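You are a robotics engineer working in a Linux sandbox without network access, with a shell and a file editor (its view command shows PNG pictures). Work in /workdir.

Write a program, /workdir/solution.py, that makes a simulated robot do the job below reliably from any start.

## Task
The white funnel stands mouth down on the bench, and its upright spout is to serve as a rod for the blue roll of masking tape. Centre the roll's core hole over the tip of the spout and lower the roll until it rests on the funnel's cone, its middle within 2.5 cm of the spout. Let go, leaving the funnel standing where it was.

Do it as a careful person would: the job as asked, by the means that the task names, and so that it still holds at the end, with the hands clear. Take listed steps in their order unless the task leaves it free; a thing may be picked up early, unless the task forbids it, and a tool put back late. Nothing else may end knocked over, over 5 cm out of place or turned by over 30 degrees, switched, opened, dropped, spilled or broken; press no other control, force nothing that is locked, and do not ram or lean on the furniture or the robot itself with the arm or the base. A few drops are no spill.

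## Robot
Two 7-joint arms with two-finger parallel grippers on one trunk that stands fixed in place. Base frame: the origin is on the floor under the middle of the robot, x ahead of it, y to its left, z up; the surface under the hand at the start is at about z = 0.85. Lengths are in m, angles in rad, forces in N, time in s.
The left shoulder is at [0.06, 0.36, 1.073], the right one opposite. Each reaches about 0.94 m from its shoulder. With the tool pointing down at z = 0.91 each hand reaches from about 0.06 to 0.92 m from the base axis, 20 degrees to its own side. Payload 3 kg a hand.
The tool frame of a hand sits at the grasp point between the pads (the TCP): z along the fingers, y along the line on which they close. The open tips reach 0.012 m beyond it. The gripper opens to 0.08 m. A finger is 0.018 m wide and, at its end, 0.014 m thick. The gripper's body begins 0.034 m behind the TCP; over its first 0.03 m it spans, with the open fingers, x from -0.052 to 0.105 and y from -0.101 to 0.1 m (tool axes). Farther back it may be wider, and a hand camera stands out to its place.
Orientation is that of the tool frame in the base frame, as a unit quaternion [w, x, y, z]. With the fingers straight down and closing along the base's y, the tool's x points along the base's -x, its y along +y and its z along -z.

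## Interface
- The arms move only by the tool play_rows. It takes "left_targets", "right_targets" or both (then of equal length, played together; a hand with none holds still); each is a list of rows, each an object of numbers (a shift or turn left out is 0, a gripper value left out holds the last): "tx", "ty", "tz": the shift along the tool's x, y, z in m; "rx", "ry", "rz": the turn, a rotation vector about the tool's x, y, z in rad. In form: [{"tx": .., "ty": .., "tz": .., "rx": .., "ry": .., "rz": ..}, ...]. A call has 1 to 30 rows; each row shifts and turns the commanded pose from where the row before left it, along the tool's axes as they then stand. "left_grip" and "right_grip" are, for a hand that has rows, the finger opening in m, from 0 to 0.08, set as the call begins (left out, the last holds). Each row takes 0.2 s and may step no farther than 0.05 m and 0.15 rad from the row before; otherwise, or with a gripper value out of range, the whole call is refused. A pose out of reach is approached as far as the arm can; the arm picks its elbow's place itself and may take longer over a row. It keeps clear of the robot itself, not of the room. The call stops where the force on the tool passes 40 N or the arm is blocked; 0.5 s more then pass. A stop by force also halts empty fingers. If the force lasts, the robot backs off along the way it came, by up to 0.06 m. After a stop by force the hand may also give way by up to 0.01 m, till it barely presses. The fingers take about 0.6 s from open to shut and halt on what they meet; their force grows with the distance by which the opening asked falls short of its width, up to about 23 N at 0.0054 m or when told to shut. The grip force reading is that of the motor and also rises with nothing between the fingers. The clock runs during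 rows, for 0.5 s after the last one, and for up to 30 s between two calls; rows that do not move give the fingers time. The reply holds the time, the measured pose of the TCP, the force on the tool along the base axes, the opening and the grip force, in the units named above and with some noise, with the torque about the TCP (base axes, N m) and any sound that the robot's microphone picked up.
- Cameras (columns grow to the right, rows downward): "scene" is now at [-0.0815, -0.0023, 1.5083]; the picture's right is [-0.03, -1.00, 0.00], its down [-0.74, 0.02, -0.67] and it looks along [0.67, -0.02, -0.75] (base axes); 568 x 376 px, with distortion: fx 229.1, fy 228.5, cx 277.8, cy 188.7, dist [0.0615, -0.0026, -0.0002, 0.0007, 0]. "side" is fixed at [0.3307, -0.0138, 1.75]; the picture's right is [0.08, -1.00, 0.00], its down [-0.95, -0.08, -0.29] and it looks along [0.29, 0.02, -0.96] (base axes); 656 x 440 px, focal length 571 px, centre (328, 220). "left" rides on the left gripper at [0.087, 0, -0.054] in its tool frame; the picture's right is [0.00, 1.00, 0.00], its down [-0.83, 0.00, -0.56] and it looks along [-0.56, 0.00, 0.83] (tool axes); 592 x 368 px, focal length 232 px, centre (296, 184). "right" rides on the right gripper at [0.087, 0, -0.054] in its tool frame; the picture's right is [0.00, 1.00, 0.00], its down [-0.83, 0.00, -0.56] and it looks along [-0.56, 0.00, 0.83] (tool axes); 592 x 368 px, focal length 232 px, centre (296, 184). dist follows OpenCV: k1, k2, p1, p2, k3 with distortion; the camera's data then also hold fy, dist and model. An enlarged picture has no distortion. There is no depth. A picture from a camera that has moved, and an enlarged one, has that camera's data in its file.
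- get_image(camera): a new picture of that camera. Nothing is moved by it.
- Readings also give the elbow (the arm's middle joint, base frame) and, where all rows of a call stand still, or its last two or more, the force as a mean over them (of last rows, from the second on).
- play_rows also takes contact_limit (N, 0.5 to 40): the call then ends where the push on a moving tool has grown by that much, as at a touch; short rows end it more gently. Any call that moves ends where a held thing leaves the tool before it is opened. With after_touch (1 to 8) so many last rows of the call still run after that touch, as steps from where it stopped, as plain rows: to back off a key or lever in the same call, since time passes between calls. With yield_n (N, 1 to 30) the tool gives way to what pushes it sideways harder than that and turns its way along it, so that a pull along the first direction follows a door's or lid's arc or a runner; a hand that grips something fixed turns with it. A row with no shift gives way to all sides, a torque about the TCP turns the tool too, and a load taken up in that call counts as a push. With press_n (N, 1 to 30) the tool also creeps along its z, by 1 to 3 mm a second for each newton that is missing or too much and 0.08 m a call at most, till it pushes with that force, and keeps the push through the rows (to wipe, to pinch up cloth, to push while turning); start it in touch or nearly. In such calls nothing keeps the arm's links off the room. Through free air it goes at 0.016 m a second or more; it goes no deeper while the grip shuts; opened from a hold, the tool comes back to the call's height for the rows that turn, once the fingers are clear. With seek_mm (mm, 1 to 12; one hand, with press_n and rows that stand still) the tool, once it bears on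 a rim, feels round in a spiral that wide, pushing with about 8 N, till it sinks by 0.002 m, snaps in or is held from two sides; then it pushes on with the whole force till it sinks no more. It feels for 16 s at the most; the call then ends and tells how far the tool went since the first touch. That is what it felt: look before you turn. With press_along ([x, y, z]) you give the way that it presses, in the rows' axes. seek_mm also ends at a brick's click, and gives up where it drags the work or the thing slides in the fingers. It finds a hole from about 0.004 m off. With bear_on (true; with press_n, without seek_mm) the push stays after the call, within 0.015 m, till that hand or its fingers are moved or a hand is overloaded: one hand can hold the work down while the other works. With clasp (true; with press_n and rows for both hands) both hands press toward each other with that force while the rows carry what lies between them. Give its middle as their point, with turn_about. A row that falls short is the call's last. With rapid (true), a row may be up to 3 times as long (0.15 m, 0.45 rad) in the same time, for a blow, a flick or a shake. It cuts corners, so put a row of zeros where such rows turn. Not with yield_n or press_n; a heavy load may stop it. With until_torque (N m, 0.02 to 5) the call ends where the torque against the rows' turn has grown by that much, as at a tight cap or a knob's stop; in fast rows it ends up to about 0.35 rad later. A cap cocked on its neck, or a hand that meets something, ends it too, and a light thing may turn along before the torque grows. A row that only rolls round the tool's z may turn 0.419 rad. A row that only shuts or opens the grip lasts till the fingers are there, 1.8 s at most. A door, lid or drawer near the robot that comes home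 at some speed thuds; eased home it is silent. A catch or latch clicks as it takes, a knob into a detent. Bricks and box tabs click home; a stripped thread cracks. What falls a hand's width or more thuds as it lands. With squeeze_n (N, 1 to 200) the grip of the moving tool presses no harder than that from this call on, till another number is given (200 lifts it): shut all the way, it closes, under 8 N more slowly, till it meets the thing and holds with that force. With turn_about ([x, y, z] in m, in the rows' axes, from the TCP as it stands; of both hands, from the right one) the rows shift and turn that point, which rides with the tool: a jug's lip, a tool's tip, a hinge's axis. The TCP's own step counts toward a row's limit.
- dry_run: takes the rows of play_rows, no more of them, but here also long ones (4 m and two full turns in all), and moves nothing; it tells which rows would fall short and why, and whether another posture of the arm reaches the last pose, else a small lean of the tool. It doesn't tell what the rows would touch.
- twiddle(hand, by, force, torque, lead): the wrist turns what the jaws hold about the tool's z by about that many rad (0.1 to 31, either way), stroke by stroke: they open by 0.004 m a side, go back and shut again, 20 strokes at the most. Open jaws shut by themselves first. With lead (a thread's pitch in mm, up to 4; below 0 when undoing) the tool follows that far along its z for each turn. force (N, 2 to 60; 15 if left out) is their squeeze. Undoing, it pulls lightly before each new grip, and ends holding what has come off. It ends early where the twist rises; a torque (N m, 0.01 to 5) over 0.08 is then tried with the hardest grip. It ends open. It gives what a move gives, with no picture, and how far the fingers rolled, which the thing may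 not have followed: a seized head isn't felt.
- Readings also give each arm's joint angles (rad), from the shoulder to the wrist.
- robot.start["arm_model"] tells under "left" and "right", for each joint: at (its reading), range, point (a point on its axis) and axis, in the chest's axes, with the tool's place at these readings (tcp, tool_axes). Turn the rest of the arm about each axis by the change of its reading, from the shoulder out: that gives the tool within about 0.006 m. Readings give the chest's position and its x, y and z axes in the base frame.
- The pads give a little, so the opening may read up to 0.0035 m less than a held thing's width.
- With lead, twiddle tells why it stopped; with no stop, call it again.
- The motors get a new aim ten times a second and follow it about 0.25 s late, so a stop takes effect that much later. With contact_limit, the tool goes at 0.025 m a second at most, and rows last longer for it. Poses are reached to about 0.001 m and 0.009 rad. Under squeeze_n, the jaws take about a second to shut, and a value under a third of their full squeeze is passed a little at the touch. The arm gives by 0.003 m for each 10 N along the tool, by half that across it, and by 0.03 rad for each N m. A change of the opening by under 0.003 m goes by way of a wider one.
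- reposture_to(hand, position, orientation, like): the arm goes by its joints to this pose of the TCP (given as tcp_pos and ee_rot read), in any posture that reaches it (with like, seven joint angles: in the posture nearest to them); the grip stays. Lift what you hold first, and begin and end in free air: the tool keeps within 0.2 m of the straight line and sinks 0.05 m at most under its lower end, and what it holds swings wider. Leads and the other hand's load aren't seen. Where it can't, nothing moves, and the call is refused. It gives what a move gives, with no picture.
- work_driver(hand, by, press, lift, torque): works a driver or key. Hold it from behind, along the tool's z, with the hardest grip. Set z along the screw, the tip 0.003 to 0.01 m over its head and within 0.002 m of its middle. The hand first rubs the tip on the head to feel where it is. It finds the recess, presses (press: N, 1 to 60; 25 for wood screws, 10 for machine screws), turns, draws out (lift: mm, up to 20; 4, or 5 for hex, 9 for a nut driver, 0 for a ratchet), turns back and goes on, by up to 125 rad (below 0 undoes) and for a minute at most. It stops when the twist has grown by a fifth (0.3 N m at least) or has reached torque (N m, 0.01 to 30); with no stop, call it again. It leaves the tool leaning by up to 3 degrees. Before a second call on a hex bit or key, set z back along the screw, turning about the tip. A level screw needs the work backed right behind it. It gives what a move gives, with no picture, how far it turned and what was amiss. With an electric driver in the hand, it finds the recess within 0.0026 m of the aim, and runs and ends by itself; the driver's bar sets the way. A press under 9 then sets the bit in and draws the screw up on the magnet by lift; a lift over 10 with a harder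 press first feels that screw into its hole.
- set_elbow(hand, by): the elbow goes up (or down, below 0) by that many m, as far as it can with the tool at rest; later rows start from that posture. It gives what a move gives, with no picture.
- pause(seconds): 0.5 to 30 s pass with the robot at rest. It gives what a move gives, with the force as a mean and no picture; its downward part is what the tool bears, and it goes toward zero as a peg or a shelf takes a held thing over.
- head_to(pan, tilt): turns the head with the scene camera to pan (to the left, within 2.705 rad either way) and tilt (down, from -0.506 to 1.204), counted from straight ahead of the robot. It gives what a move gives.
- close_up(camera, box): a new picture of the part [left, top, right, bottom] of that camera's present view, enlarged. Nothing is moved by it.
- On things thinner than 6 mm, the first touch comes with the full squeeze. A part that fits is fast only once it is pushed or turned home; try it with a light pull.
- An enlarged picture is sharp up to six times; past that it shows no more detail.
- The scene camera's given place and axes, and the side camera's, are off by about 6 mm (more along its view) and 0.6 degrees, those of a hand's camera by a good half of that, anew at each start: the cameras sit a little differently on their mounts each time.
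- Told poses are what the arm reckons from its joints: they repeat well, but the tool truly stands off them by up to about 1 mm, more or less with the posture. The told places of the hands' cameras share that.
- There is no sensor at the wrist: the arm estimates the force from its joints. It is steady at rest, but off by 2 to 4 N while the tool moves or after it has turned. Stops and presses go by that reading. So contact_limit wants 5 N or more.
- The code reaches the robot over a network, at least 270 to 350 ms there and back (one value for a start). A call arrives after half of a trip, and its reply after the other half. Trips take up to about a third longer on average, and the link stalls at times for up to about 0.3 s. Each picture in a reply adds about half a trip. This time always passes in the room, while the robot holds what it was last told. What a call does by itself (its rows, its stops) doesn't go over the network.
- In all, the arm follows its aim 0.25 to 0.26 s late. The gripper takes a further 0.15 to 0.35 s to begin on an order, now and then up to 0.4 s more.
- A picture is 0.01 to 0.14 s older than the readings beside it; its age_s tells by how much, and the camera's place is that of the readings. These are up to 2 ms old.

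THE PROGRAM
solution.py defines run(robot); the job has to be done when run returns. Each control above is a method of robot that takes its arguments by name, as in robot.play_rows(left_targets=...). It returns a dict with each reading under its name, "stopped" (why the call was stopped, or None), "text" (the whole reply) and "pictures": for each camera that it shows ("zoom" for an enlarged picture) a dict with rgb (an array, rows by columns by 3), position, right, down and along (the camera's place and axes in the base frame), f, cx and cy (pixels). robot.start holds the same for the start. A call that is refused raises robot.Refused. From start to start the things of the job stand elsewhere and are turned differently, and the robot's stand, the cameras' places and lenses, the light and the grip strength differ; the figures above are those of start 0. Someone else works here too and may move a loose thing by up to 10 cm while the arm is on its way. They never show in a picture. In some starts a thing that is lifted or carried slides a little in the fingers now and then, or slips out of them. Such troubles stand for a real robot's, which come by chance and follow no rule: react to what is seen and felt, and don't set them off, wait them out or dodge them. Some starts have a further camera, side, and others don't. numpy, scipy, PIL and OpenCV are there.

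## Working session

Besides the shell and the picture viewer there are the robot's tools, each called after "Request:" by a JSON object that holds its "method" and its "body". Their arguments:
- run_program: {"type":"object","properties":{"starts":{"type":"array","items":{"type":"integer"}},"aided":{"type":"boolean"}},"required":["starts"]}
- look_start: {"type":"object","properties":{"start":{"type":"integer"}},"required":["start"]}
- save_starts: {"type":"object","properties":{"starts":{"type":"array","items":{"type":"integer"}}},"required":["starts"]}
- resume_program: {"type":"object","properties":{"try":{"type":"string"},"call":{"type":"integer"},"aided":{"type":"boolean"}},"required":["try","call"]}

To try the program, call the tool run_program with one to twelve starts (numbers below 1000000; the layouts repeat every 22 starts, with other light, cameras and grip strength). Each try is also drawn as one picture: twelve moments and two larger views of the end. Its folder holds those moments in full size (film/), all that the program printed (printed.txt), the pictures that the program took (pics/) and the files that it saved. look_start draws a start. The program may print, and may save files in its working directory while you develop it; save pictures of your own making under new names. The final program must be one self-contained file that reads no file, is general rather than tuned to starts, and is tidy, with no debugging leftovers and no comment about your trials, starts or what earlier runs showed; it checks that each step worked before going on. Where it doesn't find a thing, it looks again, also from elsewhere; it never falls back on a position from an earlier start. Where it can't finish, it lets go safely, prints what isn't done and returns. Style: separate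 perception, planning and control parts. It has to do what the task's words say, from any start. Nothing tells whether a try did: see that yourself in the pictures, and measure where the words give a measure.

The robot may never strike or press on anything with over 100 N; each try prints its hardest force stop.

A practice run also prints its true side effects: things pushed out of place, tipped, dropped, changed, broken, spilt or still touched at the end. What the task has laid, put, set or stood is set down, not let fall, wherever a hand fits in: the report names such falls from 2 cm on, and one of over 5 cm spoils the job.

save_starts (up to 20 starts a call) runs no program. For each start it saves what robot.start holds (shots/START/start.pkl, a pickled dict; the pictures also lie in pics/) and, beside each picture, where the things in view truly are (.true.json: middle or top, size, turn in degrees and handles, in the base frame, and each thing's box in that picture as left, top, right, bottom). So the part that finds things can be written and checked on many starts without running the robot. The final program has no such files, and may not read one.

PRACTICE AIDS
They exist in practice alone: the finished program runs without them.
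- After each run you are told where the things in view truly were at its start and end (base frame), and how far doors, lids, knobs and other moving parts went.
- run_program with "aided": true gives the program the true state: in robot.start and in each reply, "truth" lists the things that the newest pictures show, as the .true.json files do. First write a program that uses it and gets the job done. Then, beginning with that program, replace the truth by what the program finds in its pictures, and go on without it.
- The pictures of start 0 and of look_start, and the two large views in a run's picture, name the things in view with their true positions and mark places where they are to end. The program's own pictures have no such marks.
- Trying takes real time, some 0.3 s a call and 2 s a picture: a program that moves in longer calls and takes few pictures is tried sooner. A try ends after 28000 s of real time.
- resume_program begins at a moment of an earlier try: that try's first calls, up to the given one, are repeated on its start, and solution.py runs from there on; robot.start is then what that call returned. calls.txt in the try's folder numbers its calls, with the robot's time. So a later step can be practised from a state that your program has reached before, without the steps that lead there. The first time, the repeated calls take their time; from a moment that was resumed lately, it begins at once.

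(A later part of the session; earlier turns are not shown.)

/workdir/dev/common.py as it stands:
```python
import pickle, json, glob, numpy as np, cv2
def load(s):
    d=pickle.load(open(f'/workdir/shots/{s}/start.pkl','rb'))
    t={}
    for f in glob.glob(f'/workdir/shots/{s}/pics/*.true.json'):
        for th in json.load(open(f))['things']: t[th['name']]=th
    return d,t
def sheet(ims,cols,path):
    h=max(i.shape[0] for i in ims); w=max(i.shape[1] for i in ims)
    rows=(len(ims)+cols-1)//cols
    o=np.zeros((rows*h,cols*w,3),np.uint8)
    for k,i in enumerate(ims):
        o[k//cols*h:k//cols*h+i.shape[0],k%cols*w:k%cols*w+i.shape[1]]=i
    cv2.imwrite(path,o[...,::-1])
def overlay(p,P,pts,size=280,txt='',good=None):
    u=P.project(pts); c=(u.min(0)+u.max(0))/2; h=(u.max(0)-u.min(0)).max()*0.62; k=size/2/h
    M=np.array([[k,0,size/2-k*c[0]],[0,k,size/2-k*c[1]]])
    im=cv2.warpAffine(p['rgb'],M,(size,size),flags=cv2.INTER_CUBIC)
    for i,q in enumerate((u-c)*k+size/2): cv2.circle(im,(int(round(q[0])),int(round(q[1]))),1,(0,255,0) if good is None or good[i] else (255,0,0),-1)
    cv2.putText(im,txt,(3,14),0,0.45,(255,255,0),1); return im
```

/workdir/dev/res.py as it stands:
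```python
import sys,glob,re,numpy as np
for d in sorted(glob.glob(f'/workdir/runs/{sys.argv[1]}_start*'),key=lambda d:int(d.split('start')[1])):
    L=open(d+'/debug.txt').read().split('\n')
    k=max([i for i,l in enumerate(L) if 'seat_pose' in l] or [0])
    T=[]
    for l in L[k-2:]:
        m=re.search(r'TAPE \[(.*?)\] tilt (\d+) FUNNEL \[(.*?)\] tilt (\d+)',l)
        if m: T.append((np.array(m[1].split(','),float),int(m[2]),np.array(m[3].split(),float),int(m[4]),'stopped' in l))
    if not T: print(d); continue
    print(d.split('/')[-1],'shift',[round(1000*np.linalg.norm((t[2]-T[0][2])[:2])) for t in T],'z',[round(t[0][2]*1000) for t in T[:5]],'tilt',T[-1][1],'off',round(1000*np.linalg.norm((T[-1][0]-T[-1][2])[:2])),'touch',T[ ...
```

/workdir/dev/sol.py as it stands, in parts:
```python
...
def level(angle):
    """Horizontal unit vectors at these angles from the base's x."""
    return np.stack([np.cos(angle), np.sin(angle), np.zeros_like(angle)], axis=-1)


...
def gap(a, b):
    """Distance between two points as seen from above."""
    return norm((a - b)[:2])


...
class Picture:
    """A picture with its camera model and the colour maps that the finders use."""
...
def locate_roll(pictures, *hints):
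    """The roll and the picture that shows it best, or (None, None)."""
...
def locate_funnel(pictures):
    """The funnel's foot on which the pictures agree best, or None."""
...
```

Request:
{"method": "run_program", "body": {"starts": [3,10,14,15,16,17,18,19,20,21,22,23], "aided": true}}

```text
start 3: the program ran to its end; ended at 71 s after 38 calls; force stops 0; side effects: none; picture: runs/012_start3/film.png
truly, at the start (base frame, m): masking tape middle [0.667, 0.162, 0.862], turned 5.0 degrees; funnel middle [0.67, -0.176, 0.912], turned 10.0 degrees; cured resin cover middle [0.83, 0.17, 0.858], turned -101.0 degrees; resin bracket middle [0.845, 0.34, 0.87], turned -114.0 degrees; sanding block middle [0.845, 0.025, 0.865], turned -18.0 degrees
truly, at the end (base frame, m): masking tape middle [0.66, -0.183, 0.897], turned -30.0 degrees; funnel middle [0.669, -0.184, 0.912], turned 11.0 degrees; sanding block middle [0.845, 0.025, 0.865], turned -18.0 degrees; support scrap middle [0.925, -0.203, 0.865], turned -90.0 degrees; scrap tub middle [0.95, -0.23, 0.88], turned -90.0 degrees
truly, parts that move: top drawer unit drawer slides from 0 (shut) to 375 (open) mm: 0 at the start, 0 to 0 on the way, 0 at the end; second drawer unit drawer slides from 0 (shut) to 375 (open) mm: 0 at the start, 0 to 0 on the way, 0 at the end; third drawer unit drawer slides from 0 (shut) to 375 (open) mm: 0 at the start, 0 to 0 on the way, 0 at the end
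Done: the roll rests on the cone, 3 mm from the spout.

start 10: the program ran to its end; ended at 69 s after 38 calls; force stops 0; side effects: none; picture: runs/012_start10/film.png
truly, at the start (base frame, m): masking tape middle [0.514, 0.204, 0.862], turned 120.0 degrees; funnel middle [0.637, -0.408, 0.912], turned 77.0 degrees; cured resin cover middle [0.78, 0.22, 0.858], turned -101.0 degrees; sanding block middle [0.795, 0.075, 0.865], turned -18.0 degrees
truly, at the end (base frame, m): masking tape middle [0.637, -0.418, 0.897], turned 65.0 degrees; funnel middle [0.642, -0.406, 0.912], turned 76.0 degrees; microfibre cloth middle [0.852, -0.432, 0.853], its own corners [[0.732, -0.309, 0.853], [0.727, -0.543, 0.854], [0.964, -0.55, 0.853], [0.969, -0.316, 0.853]], 100% lying open; support scrap middle [0.875, -0.207, 0.865], turned -75.0 degrees; support scrap middle [0.875, -0.153, 0.865], turned -90.0 degrees; scrap tub middle [0.9, -0.18, 0.88], turned -90.0 degrees; support scrap middle [0.925, -0.207, 0.865], turned -45.0 degrees; support scrap middle [0.925, -0.153, 0.865], turned -60.0 degrees
truly, parts that move: top drawer unit drawer slides from 0 (shut) to 375 (open) mm: 0 at the start, 0 to 0 on the way, 0 at the end; second drawer unit drawer slides from 0 (shut) to 375 (open) mm: 0 at the start, 0 to 0 on the way, 0 at the end
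Done: the roll rests on the cone, 4 mm from the spout.

start 14: the program ran to its end; ended at 71 s after 38 calls; force stops 0; side effects: none; picture: runs/012_start14/film.png
truly, at the start (base frame, m): masking tape middle [0.698, 0.163, 0.862], turned -20.0 degrees; funnel middle [0.77, -0.268, 0.912], turned -73.0 degrees; cured resin cover middle [0.83, 0.17, 0.858], turned -101.0 degrees; resin bracket middle [0.845, 0.34, 0.87], turned -114.0 degrees; sanding block middle [0.845, 0.025, 0.865], turned -18.0 degrees
truly, at the end (base frame, m): masking tape middle [0.767, -0.26, 0.895], turned -72.0 degrees; funnel middle [0.771, -0.268, 0.912], turned -72.0 degrees; support scrap middle [0.925, -0.203, 0.865], turned -90.0 degrees; sanding block middle [0.845, 0.025, 0.865], turned -18.0 degrees; support scrap middle [0.925, -0.257, 0.865], turned -75.0 degrees; scrap tub middle [0.95, -0.23, 0.88], turned -90.0 degrees; support scrap middle [0.975, -0.203, 0.865], turned -60.0 degrees; sponge middle [0.97, -0.07, 0.866]; support scrap middle [0.975, -0.257, 0.865], turned -45.0 degrees; cured resin cover middle [0.83, 0.17, 0.858], turned -101.0 degrees; microfibre cloth middle [0.902, -0.482, 0.853], its own corners [[0.782, -0.359, 0.853], [0.777, -0.593, 0.854], [1.014, -0.6, 0.853], [1.019, -0.366, 0.853]], 100% lying open
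truly, parts that move: top drawer unit drawer slides from 0 (shut) to 375 (open) mm: 0 at the start, 0 to 0 on the way, 0 at the end; second drawer unit drawer slides from 0 (shut) to 375 (open) mm: 0 at the start, 0 to 0 on the way, 0 at the end
Done: the roll rests on the cone, 1 mm from the spout.

start 15: the program ran to its end; ended at 69 s after 38 calls; force stops 0; side effects: none; picture: runs/012_start15/film.png
truly, at the start (base frame, m): masking tape middle [0.723, -0.013, 0.862], turned -50.0 degrees; funnel middle [0.7, -0.186, 0.912], turned 6.0 degrees
truly, at the end (base frame, m): masking tape middle [0.687, -0.189, 0.895], turned -83.0 degrees; funnel middle [0.697, -0.187, 0.912], turned 7.0 degrees; sanding block middle [0.895, 0.075, 0.865], turned -18.0 degrees; scrap tub middle [1.0, -0.18, 0.88], turned -90.0 degrees
truly, parts that move: top drawer unit drawer slides from 0 (shut) to 375 (open) mm: 0 at the start, 0 to 0 on the way, 0 at the end; second drawer unit drawer slides from 0 (shut) to 375 (open) mm: 0 at the start, 0 to 0 on the way, 0 at the end
Done: the roll rests on the cone, 0 mm from the spout.

start 16: the program ran to its end; ended at 67 s after 38 calls; force stops 0; side effects: none; picture: runs/012_start16/film.png
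truly, at the start (base frame, m): masking tape middle [0.697, 0.009, 0.862], turned -5.0 degrees; funnel middle [0.636, -0.381, 0.912], turned 163.0 degrees; sanding block middle [0.895, 0.025, 0.865], turned -18.0 degrees; cured resin cover middle [0.88, 0.17, 0.858], turned -101.0 degrees
truly, at the end (base frame, m): masking tape middle [0.642, -0.386, 0.895], turned -46.0 degrees; funnel middle [0.637, -0.382, 0.912], turned 163.0 degrees; scrap tub middle [1.0, -0.23, 0.88], turned -90.0 degrees
truly, parts that move: top drawer unit drawer slides from 0 (shut) to 375 (open) mm: 0 at the start, 0 to 0 on the way, 0 at the end; second drawer unit drawer slides from 0 (shut) to 375 (open) mm: 0 at the start, 0 to 0 on the way, 0 at the end
Done: the roll rests on the cone, 4 mm from the spout.

start 17: the program ran to its end; ended at 135 s after 74 calls; force stops 0; side effects: none; picture: runs/012_start17/film.png
truly, at the start (base frame, m): masking tape middle [0.561, 0.325, 0.862], turned 178.0 degrees; funnel middle [0.551, -0.214, 0.912], turned -83.0 degrees; scrap tub middle [0.95, -0.18, 0.88], turned -90.0 degrees; microfibre cloth middle [0.902, -0.432, 0.853], its own corners [[0.782, -0.309, 0.853], [0.777, -0.543, 0.854], [1.014, -0.55, 0.853], [1.019, -0.316, 0.853]], 100% lying open
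truly, at the end (base frame, m): masking tape middle [0.551, -0.209, 0.895], turned 129.0 degrees; funnel middle [0.552, -0.219, 0.912], turned -81.0 degrees
truly, parts that move: top drawer unit drawer slides from 0 (shut) to 375 (open) mm: 0 at the start, 0 to 0 on the way, 0 at the end; second drawer unit drawer slides from 0 (shut) to 375 (open) mm: 0 at the start, 0 to 0 on the way, 0 at the end
Setback: the roll has turned too far in the fingers.
Done: the roll rests on the cone, 0 mm from the spout.

start 18: the program ran to its end; ended at 68 s after 38 calls; force stops 0; side effects: none; picture: runs/012_start18/film.png
truly, at the start (base frame, m): masking tape middle [0.686, 0.139, 0.862], turned -139.0 degrees; funnel middle [0.748, -0.071, 0.912], turned -29.0 degrees; support scrap middle [0.925, -0.153, 0.865], turned -90.0 degrees
truly, at the end (base frame, m): masking tape middle [0.739, -0.066, 0.895], turned -149.0 degrees; funnel middle [0.748, -0.072, 0.912], turned -30.0 degrees; sanding block middle [0.845, 0.075, 0.865], turned -18.0 degrees; support scrap middle [0.925, -0.153, 0.865], turned -90.0 degrees; scrap tub middle [0.95, -0.18, 0.88], turned -90.0 degrees; sponge middle [0.97, -0.02, 0.866]; support scrap middle [0.975, -0.153, 0.865], turned -60.0 degrees; support scrap middle [0.975, -0.207, 0.865], turned -45.0 degrees; cured resin cover middle [0.83, 0.22, 0.858], turned -101.0 degrees
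truly, parts that move: top drawer unit drawer slides from 0 (shut) to 375 (open) mm: 0 at the start, 0 to 0 on the way, 0 at the end; second drawer unit drawer slides from 0 (shut) to 375 (open) mm: 0 at the start, 0 to 0 on the way, 0 at the end
Done: the roll rests on the cone, 1 mm from the spout.

start 19: the program ran to its end; ended at 67 s after 38 calls; force stops 0; side effects: none; picture: runs/012_start19/film.png
truly, at the start (base frame, m): masking tape middle [0.644, -0.015, 0.862], turned -155.0 degrees; funnel middle [0.677, -0.185, 0.912], turned 159.0 degrees
truly, at the end (base frame, m): masking tape middle [0.684, -0.191, 0.895], turned -171.0 degrees; funnel middle [0.674, -0.188, 0.912], turned 159.0 degrees; sanding block middle [0.895, 0.075, 0.865], turned -18.0 degrees; support scrap middle [0.975, -0.207, 0.865], turned -75.0 degrees; scrap tub middle [1.0, -0.18, 0.88], turned -90.0 degrees
truly, parts that move: top drawer unit drawer slides from 0 (shut) to 375 (open) mm: 0 at the start, 0 to 0 on the way, 0 at the end; second drawer unit drawer slides from 0 (shut) to 375 (open) mm: 0 at the start, 0 to 0 on the way, 0 at the end
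Done: the roll rests on the cone, 1 mm from the spout.

start 20: the program ran to its end; ended at 68 s after 38 calls; force stops 0; side effects: none; picture: runs/012_start20/film.png
truly, at the start (base frame, m): masking tape middle [0.703, 0.078, 0.862], turned 179.0 degrees; funnel middle [0.69, -0.207, 0.912], turned 69.0 degrees; cured resin cover middle [0.83, 0.22, 0.858], turned -101.0 degrees; sanding block middle [0.845, 0.075, 0.865], turned -18.0 degrees
truly, at the end (base frame, m): masking tape middle [0.688, -0.215, 0.896], turned 152.0 degrees; funnel middle [0.692, -0.204, 0.912], turned 69.0 degrees; sanding block middle [0.845, 0.075, 0.865], turned -18.0 degrees; support scrap middle [0.925, -0.153, 0.865], turned -90.0 degrees; support scrap middle [0.925, -0.207, 0.865], turned -75.0 degrees; scrap tub middle [0.95, -0.18, 0.88], turned -90.0 degrees; support scrap middle [0.975, -0.153, 0.865], turned -60.0 degrees; sponge middle [0.97, -0.02, 0.866]; support scrap middle [0.975, -0.207, 0.865], turned -45.0 degrees; cured resin cover middle [0.83, 0.22, 0.858], turned -101.0 degrees
truly, parts that move: top drawer unit drawer slides from 0 (shut) to 375 (open) mm: 0 at the start, 0 to 0 on the way, 0 at the end; second drawer unit drawer slides from 0 (shut) to 375 (open) mm: 0 at the start, 0 to 0 on the way, 0 at the end
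Done: the roll rests on the cone, 2 mm from the spout.

start 21: the program ran to its end; ended at 66 s after 38 calls; force stops 0; side effects: none; picture: runs/012_start21/film.png
truly, at the start (base frame, m): masking tape middle [0.612, 0.436, 0.862], turned -68.0 degrees; funnel middle [0.65, 0.003, 0.912], turned -165.0 degrees
truly, at the end (base frame, m): masking tape middle [0.66, 0.007, 0.897], turned -121.0 degrees; funnel middle [0.65, 0.004, 0.912], turned -166.0 degrees; sanding block middle [0.895, 0.125, 0.865], turned -18.0 degrees
truly, parts that move: top drawer unit drawer slides from 0 (shut) to 375 (open) mm: 0 at the start, 0 to 0 on the way, 0 at the end; second drawer unit drawer slides from 0 (shut) to 375 (open) mm: 0 at the start, 0 to 0 on the way, 0 at the end
Done: the roll rests on the cone, 1 mm from the spout.

start 22: the program ran to its end; ended at 91 s after 56 calls; force stops 0; side effects: none; picture: runs/012_start22/film.png
truly, at the start (base frame, m): masking tape middle [0.567, 0.114, 0.862], turned -123.0 degrees; funnel middle [0.697, -0.101, 0.912], turned 8.0 degrees; cured resin cover middle [0.78, 0.27, 0.858], turned -101.0 degrees; support scrap middle [0.875, -0.157, 0.865], turned -75.0 degrees; sanding block middle [0.795, 0.125, 0.865], turned -18.0 degrees; scrap tub middle [0.9, -0.13, 0.88], turned -90.0 degrees; support scrap middle [0.875, -0.103, 0.865], turned -90.0 degrees; resin bracket middle [0.795, 0.44, 0.87], turned -114.0 degrees
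truly, at the end (base frame, m): masking tape middle [0.686, -0.104, 0.897], turned -156.0 degrees; funnel middle [0.695, -0.104, 0.912], turned 7.0 degrees; sanding block middle [0.795, 0.125, 0.865], turned -18.0 degrees; support scrap middle [0.875, -0.103, 0.865], turned -90.0 degrees; support scrap middle [0.875, -0.157, 0.865], turned -75.0 degrees; scrap tub middle [0.9, -0.13, 0.88], turned -90.0 degrees; sponge middle [0.92, 0.03, 0.866]; support scrap middle [0.925, -0.103, 0.865], turned -60.0 degrees; cured resin cover middle [0.78, 0.27, 0.858], turned -101.0 degrees; support scrap middle [0.925, -0.157, 0.865], turned -45.0 degrees
truly, parts that move: top drawer unit drawer slides from 0 (shut) to 375 (open) mm: 0 at the start, 0 to 0 on the way, 0 at the end; second drawer unit drawer slides from 0 (shut) to 375 (open) mm: 0 at the start, 0 to 0 on the way, 0 at the end
Setback: the roll slipped out of the fingers.
Done: the roll rests on the cone, 1 mm from the spout.

start 23: the program ran to its end; ended at 70 s after 38 calls; force stops 0; side effects: none; picture: runs/012_start23/film.png
truly, at the start (base frame, m): masking tape middle [0.632, 0.137, 0.862], turned 128.0 degrees; funnel middle [0.849, -0.167, 0.912], turned -78.0 degrees
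truly, at the end (base frame, m): masking tape middle [0.846, -0.159, 0.895], turned 104.0 degrees; funnel middle [0.85, -0.167, 0.912], turned -76.0 degrees; sanding block middle [0.895, 0.075, 0.865], turned -18.0 degrees; support scrap middle [0.975, -0.153, 0.865], turned -90.0 degrees; support scrap middle [0.975, -0.207, 0.865], turned -75.0 degrees; scrap tub middle [1.0, -0.18, 0.88], turned -90.0 degrees; sponge middle [1.02, -0.02, 0.866]; support scrap middle [1.025, -0.153, 0.865], turned -60.0 degrees; support scrap middle [1.025, -0.207, 0.865], turned -45.0 degrees; cured resin cover middle [0.88, 0.22, 0.858], turned -101.0 degrees; microfibre cloth middle [0.952, -0.432, 0.853], its own corners [[0.832, -0.309, 0.853], [0.827, -0.543, 0.854], [1.064, -0.55, 0.853], [1.069, -0.316, 0.853]], 100% lying open; glue stick cap middle [1.17, -0.01, 0.933], turned -90.0 degrees
truly, parts that move: top drawer unit drawer slides from 0 (shut) to 375 (open) mm: 0 at the start, 0 to 0 on the way, 0 at the end; second drawer unit drawer slides from 0 (shut) to 375 (open) mm: 0 at the start, 0 to 0 on the way, 0 at the end
Done: the roll rests on the cone, 2 mm from the spout.
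```

```bash
cd /workdir/dev; python3 res.py 012
```

```text
012_start3 shift [0, 0, 2, 8, 8, 8, 8, 8, 8] z [923, 907, 909, 897, 897] tilt 4 off 3 touch True setbacks 0
012_start10 shift [0, 1, 3, 5, 5, 5, 5, 5, 5] z [923, 907, 908, 897, 897] tilt 5 off 3 touch False setbacks 0
012_start14 shift [0, 2, 4, 1, 1, 1, 1, 1, 1] z [924, 906, 907, 895, 895] tilt 2 off 2 touch False setbacks 0
012_start15 shift [0, 1, 3, 3, 3, 3, 3, 3, 3] z [921, 904, 905, 895, 895] tilt 0 off 1 touch False setbacks 0
012_start16 shift [0, 0, 1, 1, 1, 1, 1, 1, 1] z [923, 906, 909, 895, 895] tilt 5 off 5 touch True setbacks 0
012_start17 shift [0, 1, 2, 5, 5, 5, 5, 5, 5] z [913, 898, 898, 895, 895] tilt 1 off 1 touch False setbacks 1
012_start18 shift [0, 1, 3, 1, 1, 1, 1, 1, 1] z [923, 906, 906, 895, 895] tilt 2 off 1 touch False setbacks 0
012_start19 shift [0, 1, 1, 4, 4, 4, 4, 4, 4] z [923, 907, 909, 895, 895] tilt 0 off 1 touch True setbacks 0
012_start20 shift [0, 1, 1, 4, 4, 4, 4, 4, 4] z [911, 896, 898, 896, 896] tilt 2 off 2 touch True setbacks 0
012_start21 shift [0, 2, 3, 1, 1, 1, 1, 1, 1] z [923, 905, 905, 897, 897] tilt 1 off 1 touch False setbacks 0
012_start22 shift [0, 0, 1, 3, 3, 3, 3, 3, 3] z [923, 907, 909, 897, 897] tilt 2 off 2 touch True setbacks 1
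012_start23 shift [0, 0, 1, 1, 1, 1, 1, 1, 1] z [923, 906, 907, 895, 895] tilt 2 off 2 touch False setbacks 0
```

```bash
cd /workdir/runs && sed -E 's/ q \[[^]]*\]//; s/FUNNEL \[[^]]*\] tilt 0//' 012_start17/debug.txt | cut -c1-200 | sed -n '20,75p'
```

```text
#13 left t=20.5 rows=1 [0.5975, 0.2973, 0.8956] F [1.1, 0.9, 0.0] o 0.042 0.0  TAPE [0.561, 0.325, 0.862] tilt 0   
#14 left t=23.1 rows=9 [0.5995, 0.2962, 0.8684] F [-0.5, -1.3, -0.8] o 0.042 0.0  TAPE [0.561, 0.325, 0.862] tilt 0   
#15 get_image {'camera': 'left'}  TAPE [0.561, 0.325, 0.862] tilt 0 
  sight_held [0.5616 0.3245 0.8621] in tool [-0.0038 -0.0489  0.0057] [ 0.768  -0.0049 -0.6405]
#16 left t=25.7 rows=4 [0.5995, 0.2962, 0.8685] F [-0.6, -1.6, -0.4] o 0.0192 40.9  TAPE [0.563, 0.324, 0.863] tilt 0   
#17 left t=28.3 rows=9 [0.5996, 0.2959, 0.9082] F [-1.2, -0.7, -3.4] o 0.0192 41.1  TAPE [0.563, 0.324, 0.902] tilt 3   
#18 get_image {'camera': 'left'}  TAPE [0.563, 0.324, 0.902] tilt 3 
  sight_held [0.5637 0.3238 0.9016] in tool [-0.0041 -0.0471  0.0064] [ 0.7956 -0.0013 -0.6058]
#19 left t=32.0 rows=12 [0.5996, 0.2965, 1.0442] F [-0.6, 0.4, -4.4] o 0.0192 41.4  TAPE [0.563, 0.325, 1.038] tilt 3   
#20 get_image {'camera': 'left'}  TAPE [0.563, 0.325, 1.038] tilt 3 
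  sight_held [0.5634 0.3244 1.0373] in tool [-0.0041 -0.0472  0.0065] [ 0.7963  0.     -0.6049]
#21 left t=37.9 rows=22 [0.3501, -0.2361, 1.0438] F [-0.4, 0.5, -3.0] o 0.0188 41.0  TAPE [0.355, -0.19, 1.036] tilt 4   
#22 get_image {'camera': 'left'}  TAPE [0.356, -0.19, 1.036] tilt 4 
  sight_held [ 0.3567 -0.1903  1.0353] in tool [-0.0052 -0.0471  0.0068] [ 0.8326  0.0044 -0.5539]
  locate_funnel [ 0.5512 -0.2048  0.85  ]
#23 left t=41.4 rows=10 [0.5439, -0.25, 1.0427] F [-0.7, -1.2, -3.1] o 0.0174 41.2  TAPE [0.55, -0.204, 1.033] tilt 2   
#24 get_image {'camera': 'left'}  TAPE [0.55, -0.204, 1.033] tilt 2 
  sight_held [ 0.5509 -0.2047  1.0327] in tool [-0.0068 -0.047   0.008 ] [ 0.8534  0.003  -0.5213]
#25 left t=43.9 rows=6 [0.5445, -0.2502, 1.0094] F [-1.7, -0.1, -2.3] o 0.0174 40.9  TAPE [0.55, -0.204, 1.001] tilt 0   
#26 get_image {'camera': 'left'}  TAPE [0.55, -0.204, 1.001] tilt 0 
  sight_held [ 0.5514 -0.2048  1.    ] in tool [-0.0068 -0.047   0.008 ] [ 0.8534  0.003  -0.5213]
  locate_tip [ 0.5507 -0.2048  0.85  ]
#27 left t=47.4 rows=10 [0.5439, -0.2501, 0.9591] F [-1.1, -0.3, -2.8] o 0.0166 41.2  TAPE [0.55, -0.205, 0.949] tilt 1   
#28 get_image {'camera': 'left'}  TAPE [0.55, -0.204, 0.95] tilt 1 
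  sight_held [ 0.5507 -0.2049  0.9493] in tool [-0.0073 -0.0466  0.0081] [ 0.8584 -0.011  -0.5128]
  locate_tip [ 0.5507 -0.2048  0.85  ]
  seat_pose [ 0.5457 -0.2472  0.9251]
#29 left t=50.0 rows=6 [0.5446, -0.2458, 0.9396] F [-0.6, -0.7, -3.0] o 0.016 41.0  TAPE [0.548, -0.203, 0.919] tilt 13   
#30 get_image {'camera': 'left'}  TAPE [0.548, -0.203, 0.919] tilt 13 
  sight_held [ 0.5488 -0.204   0.9184] in tool [-0.0104 -0.0468  0.0081] [ 0.9013 -0.0035 -0.4331]
Setback: the roll has turned too far in the fingers.
#31 left t=52.8 rows=7 [0.544, -0.2461, 1.0346] F [-1.6, -1.0, -4.0] o 0.016 41.4  TAPE [0.548, -0.204, 1.014] tilt 13   
#32 left t=57.8 rows=21 [0.5996, 0.2968, 1.0554] F [-0.3, -2.0, -4.0] o 0.016 40.9  TAPE [0.561, 0.322, 1.043] tilt 14   
#33 left t=64.6 rows=30 [0.5985, 0.2947, 0.9127] F [-1.4, 0.6, 1.9] o 0.016 40.9  TAPE [0.56, 0.32, 0.9] tilt 14   
#34 left t=66.9 rows=10 [0.5979, 0.2942, 0.8866] F [0.7, 0.5, -2.0] o 0.016 41.4  TAPE [0.56, 0.32, 0.874] tilt 13  stopped in row 8 (left hand): the force on the tool changed by as much 
#35 left t=68.4 rows=6 [0.5984, 0.2943, 0.8868] F [-0.3, -0.6, 0.5] o 0.016 40.8  TAPE [0.56, 0.32, 0.875] tilt 13  stopped in row 3 (left hand): the force on the tool changed by as much 
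#36 left t=70.4 rows=4 [0.5984, 0.2943, 0.8868] F [-0.2, 1.0, -1.2] o 0.0418 0.0  TAPE [0.562, 0.323, 0.862] tilt 0   
#37 left t=73.2 rows=10 [0.5991, 0.2948, 1.0344] F [0.6, 0.6, -1.7] o 0.0418 0.1  TAPE [0.562, 0.323, 0.862] tilt 0   
#38 left t=75.5 rows=4 [0.5991, 0.2949, 1.0343] F [-0.3, 0.1, -0.5] o 0.08 0.0  TAPE [0.562, 0.323, 0.862] tilt 0   
#39 get_image {'camera': 'left'}  TAPE [0.562, 0.323, 0.862] tilt 0 
#40 get_image {'camera': 'right'}  TAPE [0.562, 0.323, 0.862] tilt 0 
#41 get_image {'camera': 'scene'}  TAPE [0.562, 0.323, 0.862] tilt 0 
#42 get_image {'camera': 'side'}  TAPE [0.562, 0.323, 0.862] tilt 0 
  locate_roll (array([0.5625, 0.3217, 0.8619]), 0)
  locate_funnel [ 0.5518 -0.1985  0.85  ]
  plan_pinch Pinch(cost=np.float64(0.151076712870453), hand='left', side=1, heading=np.float64(1.2329974760081484))
#43 right t=80.6 rows=1 [0.401, -0.4204, 1.3729] F [-0.4, 0.9, -0.7] o 0.08 0.0  TAPE [0.562, 0.323, 0.862] tilt 0   
#44 left t=82.6 rows=6 [0.4767, 0.2231, 1.0344] F [0.1, 1.1, 0.2] o 0.0418 0.1  TAPE [0.562, 0.323, 0.862] tilt 0   
#45 get_image {'camera': 'left'}  TAPE [0.562, 0.323, 0.862] tilt 0 
  sight_roll [0.5629 0.3219 0.8625] 0 err [ 0.0012  0.0017 -0.0007  0.003   0.0032 -0.0001]
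#46 get_image {'camera': 'right'}  TAPE [0.562, 0.323, 0.862] tilt 0 
  locate_funnel [ 0.5497 -0.1967  0.85  ]
#47 left t=87.5 rows=13 [0.5164, 0.337, 0.9088] F [-0.3, -1.0, -0.3] o 0.0418 0.1  TAPE [0.562, 0.323, 0.862] tilt 0   
#48 get_image {'camera': 'left'}  TAPE [0.562, 0.323, 0.862] tilt 0 
  sight_roll [0.5632 0.3223 0.8625] 0 err [ 0.0012  0.0017 -0.0007  0.003   0.0032 -0.0001]
#49 left t=89.4 rows=1 [0.5165, 0.3361, 0.8949] F [1.3, 0.8, 2.3] o 0.0418 0.2  TAPE [0.562, 0.323, 0.862] tilt 0   
```

```bash
cd /workdir/runs && for r in 012_start22 010_start9; do sed -E 's/ q \[[^]]*\]//; s/FUNNEL \[[^]]*\] tilt 0//' $r/debug.txt | cut -c1-200 | sed -n '22,42p'; done; sed -E 's/ q \[[^]]*\]//; s/FUNNEL \[[^]]*\] tilt 0//' 012_start20/debug.txt | grep -E 'sight_held|seat' | cut -c1-200
```

```text
#15 get_image {'camera': 'right'}  TAPE [0.567, 0.114, 0.862] tilt 0 
  sight_held [0.5668 0.114  0.8617] in tool [-0.0021  0.0479  0.0071] [ 0.7676  0.0002 -0.6409]
#16 right t=26.5 rows=4 [0.5783, 0.1601, 0.8685] F [1.2, -0.7, 2.8] o 0.0173 23.6  TAPE [0.567, 0.116, 0.863] tilt 0   
#17 right t=29.1 rows=9 [0.578, 0.1597, 0.9084] F [1.0, 0.4, -0.9] o 0.0173 23.6  TAPE [0.567, 0.116, 0.902] tilt 0   
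#18 get_image {'camera': 'right'}  TAPE [0.567, 0.116, 0.902] tilt 0 
  sight_held [0.5667 0.1164 0.9015] in tool [-0.0026  0.0456  0.0065] [ 0.7676  0.0016 -0.6409]
#19 right t=32.8 rows=12 [0.5778, 0.16, 1.0459] F [0.7, 0.2, -0.2] o 0.0 16.8  TAPE [0.591, 0.112, 0.863] tilt 0   ['heard: thud']
Setback: the roll slipped out of the fingers.
#20 right t=35.0 rows=4 [0.5779, 0.16, 1.0456] F [0.4, 0.2, 0.1] o 0.08 0.0  TAPE [0.591, 0.112, 0.862] tilt 0   
#21 get_image {'camera': 'left'}  TAPE [0.591, 0.112, 0.862] tilt 0 
#22 get_image {'camera': 'right'}  TAPE [0.591, 0.112, 0.862] tilt 0 
#23 get_image {'camera': 'scene'}  TAPE [0.591, 0.112, 0.862] tilt 0 
#24 get_image {'camera': 'side'}  TAPE [0.591, 0.112, 0.862] tilt 0 
  locate_roll (array([0.5913, 0.1125, 0.8624]), 0)
  locate_funnel [ 0.6873 -0.1017  0.85  ]
  plan_pinch Pinch(cost=np.float64(0.10016563930034694), hand='right', side=1, heading=np.float64(-0.05861776295688115))
#25 left t=40.0 rows=1 [0.4001, 0.4197, 1.3728] F [-1.2, 1.1, 0.5] o 0.08 0.0  TAPE [0.591, 0.112, 0.862] tilt 0   
#26 right t=41.8 rows=5 [0.4739, 0.1651, 1.0361] F [-0.3, 0.3, -0.8] o 0.0419 0.1  TAPE [0.591, 0.112, 0.862] tilt 0   
#27 get_image {'camera': 'right'}  TAPE [0.591, 0.112, 0.862] tilt 0 
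  sight_roll [0.5907 0.1127 0.8625] 0 err [ 0.0012 -0.0019 -0.0021 -0.0001  0.0025  0.0006]
#28 get_image {'camera': 'left'}  TAPE [0.591, 0.112, 0.862] tilt 0 
#15 get_image {'camera': 'right'}  TAPE [0.671, 0.151, 0.862] tilt 0 
  sight_held [0.6714 0.1511 0.8629] in tool [-0.0034 -0.0483  0.0054] [ 0.7622 -0.0013 -0.6474]
#16 right t=27.0 rows=4 [0.6534, 0.1079, 0.8689] F [-1.4, 1.8, 0.2] o 0.0183 38.7  
#17 right t=29.6 rows=9 [0.6534, 0.1077, 0.9088] F [0.5, 2.5, -0.7] o 0.018 38.8  
#18 get_image {'camera': 'right'}  TAPE [0.672, 0.149, 0.902] tilt 0 
  sight_held [0.6726 0.1496 0.9029] in tool [-0.0024 -0.0477  0.0066] [ 0.7613 -0.0018 -0.6484]
#19 right t=33.3 rows=12 [0.6532, 0.1079, 1.038] F [-0.3, 1.7, 1.1] o 0.0 28.9 stopped in row 12 (right hand): the held thing left the tool; the commanded pose is now the measured one 
Setback: stopped in row 12 (right hand): the held thing left the tool; the commanded pose is now the measured one.
#20 right t=35.5 rows=4 [0.653, 0.1082, 1.0383] F [-0.6, 1.1, 0.6] o 0.0796 0.1  
#21 get_image {'camera': 'left'}  TAPE [0.67, 0.144, 0.862] tilt 0 
#22 get_image {'camera': 'right'}  TAPE [0.67, 0.144, 0.862] tilt 0 
#23 get_image {'camera': 'scene'}  TAPE [0.67, 0.144, 0.862] tilt 0 
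#24 get_image {'camera': 'side'}  TAPE [0.67, 0.144, 0.862] tilt 0 
  locate_roll (array([0.6702, 0.1445, 0.8629]), 0)
  locate_funnel [ 0.8139 -0.0958  0.85  ]
  plan_pinch Pinch(cost=np.float64(0.11769100277280654), hand='right', side=-1, heading=np.float64(-0.3562816925145572))
#25 left t=40.8 rows=1 [0.4002, 0.42, 1.3734] F [-1.6, 0.6, 0.5] o 0.0801 0.0  
#26 right t=42.6 rows=5 [0.5399, 0.1442, 1.0351] F [-0.6, 1.6, 0.4] o 0.0418 0.1  
#27 get_image {'camera': 'right'}  TAPE [0.67, 0.144, 0.862] tilt 0 
  sight_roll [0.6692 0.1439 0.8625] 0 err [-0.002  -0.0014  0.0018  0.0047  0.0019  0.0007]
#28 get_image {'camera': 'left'}  TAPE [0.67, 0.144, 0.862] tilt 0 
  sight_held [0.7044 0.0787 0.8621] in tool [-0.0056 -0.0471  0.0053] [ 0.7635 -0.0092 -0.6458]
  sight_held [0.7084 0.0773 0.883 ] in tool [-0.0176 -0.0476  0.0206] [ 0.7619 -0.0124 -0.6476]
  sight_held [0.7082 0.0773 1.0181] in tool [-0.0176 -0.0476  0.0207] [ 0.7636 -0.0152 -0.6455]
  sight_held [ 0.5493 -0.0658  1.0354] in tool [-0.0177 -0.0476  0.0207] [ 0.7622 -0.012  -0.6472]
  sight_held [ 0.6881 -0.2159  1.0344] in tool [-0.0176 -0.0476  0.0208] [ 0.762  -0.012  -0.6474]
  sight_held [ 0.6882 -0.2161  1.0006] in tool [-0.0177 -0.0476  0.0208] [ 0.7632 -0.0129 -0.646 ]
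  sight_held [ 0.6864 -0.2157  0.95  ] in tool [-0.0176 -0.0476  0.0208] [ 0.7628 -0.0129 -0.6465]
  seat_pose [ 0.6493 -0.2452  0.9211]
  sight_held [ 0.688  -0.2157  0.9101] in tool [-0.0176 -0.0476  0.0208] [ 0.7618 -0.0122 -0.6477]
  seat_pose [ 0.6493 -0.2452  0.9211]
```

```bash
cd /workdir/dev && cat > t_perc.py <<'E'
import sys,time,numpy as np
from common import *
from sol import *
from multiprocessing import Pool
def one(s):
    d,t=load(s); o=f'{s:3d} {list(d["pictures"])}'
    f=t['funnel']; foot=np.array(f['centre'])-0.01*level(np.radians(f['yaw'])); c=np.array(t['masking tape']['centre'])
    for cams in (('left','right','scene','side'),('left','right','scene'),('scene',)):
        P=[Picture(d['pictures'][k]) for k in cams if k in d['pictures']]
        t0=time.time(); r,_=locate_roll(P); F=locate_funnel(P)
        o+=f' | roll {"--" if r is None else round(1000*gap(r.centre,c)):>3} fun {"--" if F is None else round(1000*gap(F,foot)):>3} {time.time()-t0:.1f}s'
    return o
if __name__=='__main__':
    with Pool(4) as p: print('\n'.join(p.map(one,eval(sys.argv[1]))))
E
nproc; OMP_NUM_THREADS=1 python3 t_perc.py 'range(40)'
```

```text
2
  0 ['scene', 'right', 'left', 'side'] | roll   5 fun   3 3.0s | roll   5 fun   3 2.8s | roll   9 fun   7 1.1s
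  1 ['scene', 'right', 'left', 'side'] | roll   1 fun   3 2.7s | roll   1 fun   3 2.2s | roll   3 fun   4 0.9s
  2 ['scene', 'right', 'left', 'side'] | roll   3 fun   3 3.3s | roll   3 fun   4 2.3s | roll  13 fun  15 1.2s
  3 ['scene', 'right', 'left', 'side'] | roll   2 fun   5 3.7s | roll   2 fun   5 2.6s | roll  11 fun  12 1.0s
  4 ['scene', 'right', 'left', 'side'] | roll   3 fun   0 4.3s | roll   3 fun   0 2.9s | roll  11 fun  13 0.9s
  5 ['scene', 'right', 'left', 'side'] | roll   3 fun   5 3.3s | roll   3 fun   5 1.2s | roll  20 fun   7 0.8s
  6 ['scene', 'right', 'left', 'side'] | roll   2 fun   4 3.8s | roll   2 fun   4 1.8s | roll  14 fun   7 1.2s
  7 ['scene', 'right', 'left', 'side'] | roll   7 fun   6 2.8s | roll   7 fun   6 2.9s | roll  10 fun  19 0.8s
  8 ['scene', 'right', 'left', 'side'] | roll   6 fun   3 3.3s | roll   6 fun   4 2.4s | roll   4 fun  13 1.1s
  9 ['scene', 'right', 'left', 'side'] | roll   3 fun   5 3.2s | roll   3 fun   6 2.5s | roll  10 fun   5 0.9s
 10 ['scene', 'right', 'left', 'side'] | roll   2 fun   2 4.6s | roll   2 fun   2 2.7s | roll  10 fun  16 0.8s
 11 ['scene', 'right', 'left', 'side'] | roll   2 fun   3 3.2s | roll   2 fun   3 3.1s | roll   4 fun  10 0.8s
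 12 ['scene', 'right', 'left', 'side'] | roll   2 fun   3 3.0s | roll   2 fun   2 2.4s | roll  17 fun  19 0.5s
 13 ['scene', 'right', 'left', 'side'] | roll   5 fun   5 2.3s | roll   5 fun   4 1.2s | roll   8 fun  22 0.3s
 14 ['scene', 'right', 'left', 'side'] | roll   8 fun   6 2.9s | roll   8 fun   7 1.9s | roll  10 fun   3 0.5s
 15 ['scene', 'right', 'left', 'side'] | roll   5 fun   2 3.0s | roll   5 fun   2 2.2s | roll  28 fun  17 0.9s
 16 ['scene', 'right', 'left', 'side'] | roll   1 fun   3 2.3s | roll   1 fun   3 2.0s | roll  14 fun  29 0.6s
 17 ['scene', 'right', 'left', 'side'] | roll   3 fun   6 2.4s | roll   3 fun   3 1.7s | roll   7 fun   3 0.9s
 18 ['scene', 'right', 'left', 'side'] | roll   9 fun   5 3.4s | roll   9 fun   5 1.4s | roll  13 fun  16 0.5s
 19 ['scene', 'right', 'left', 'side'] | roll   1 fun   2 2.4s | roll   1 fun   3 1.7s | roll  11 fun   8 0.6s
 20 ['scene', 'right', 'left', 'side'] | roll   8 fun   5 2.4s | roll   8 fun   5 1.5s | roll   8 fun  19 0.5s
 21 ['scene', 'right', 'left', 'side'] | roll   3 fun   1 3.3s | roll   3 fun   1 2.2s | roll   7 fun   8 0.7s
 22 ['scene', 'right', 'left', 'side'] | roll   4 fun   2 2.7s | roll   4 fun   2 1.0s | roll  11 fun   7 0.3s
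 23 ['scene', 'right', 'left', 'side'] | roll   3 fun   2 2.3s | roll   3 fun   1 1.7s | roll   8 fun  15 0.7s
 24 ['scene', 'right', 'left', 'side'] | roll   4 fun   2 2.8s | roll   4 fun   2 2.0s | roll  15 fun  19 1.0s
 25 ['scene', 'right', 'left', 'side'] | roll   3 fun   2 3.0s | roll   3 fun   3 1.9s | roll   9 fun   7 0.6s
 26 ['scene', 'right', 'left', 'side'] | roll   4 fun   1 2.5s | roll   4 fun   1 2.1s | roll   6 fun   3 0.6s
 27 ['scene', 'right', 'left', 'side'] | roll   2 fun   3 2.2s | roll   2 fun   3 1.7s | roll   7 fun  30 0.8s
 28 ['scene', 'right', 'left', 'side'] | roll   4 fun   7 3.3s | roll   4 fun   7 1.7s | roll  19 fun  22 0.7s
 29 ['scene', 'right', 'left', 'side'] | roll   5 fun   2 2.4s | roll   5 fun   2 2.2s | roll  11 fun  11 0.8s
 30 ['scene', 'right', 'left', 'side'] | roll   2 fun   4 2.3s | roll   2 fun   4 1.0s | roll  18 fun  10 0.3s
 31 ['scene', 'right', 'left', 'side'] | roll   4 fun   7 2.7s | roll   4 fun   7 2.0s | roll   4 fun  17 0.6s
 32 ['scene', 'right', 'left', 'side'] | roll   4 fun   5 2.5s | roll   4 fun   5 1.7s | roll  12 fun  12 0.6s
 33 ['scene', 'right', 'left', 'side'] | roll   4 fun   5 2.4s | roll   4 fun   5 1.7s | roll  10 fun  16 0.7s
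 34 ['scene', 'right', 'left', 'side'] | roll   4 fun   3 2.3s | roll   4 fun   3 1.7s | roll   9 fun  11 0.6s
 35 ['scene', 'right', 'left', 'side'] | roll   6 fun   5 2.3s | roll   6 fun   5 1.7s | roll   5 fun   7 0.6s
 36 ['scene', 'right', 'left', 'side'] | roll   8 fun   6 1.5s | roll   8 fun   6 1.1s | roll   7 fun  11 0.3s
 37 ['scene', 'right', 'left', 'side'] | roll   5 fun   5 1.2s | roll   5 fun   5 0.8s | roll  11 fun  10 0.3s
 38 ['scene', 'right', 'left', 'side'] | roll   3 fun   6 1.4s | roll   3 fun   6 0.9s | roll   4 fun  19 0.3s
 39 ['scene', 'right', 'left', 'side'] | roll   4 fun   6 1.6s | roll   4 fun   6 1.2s | roll  13 fun  13 0.3s
```

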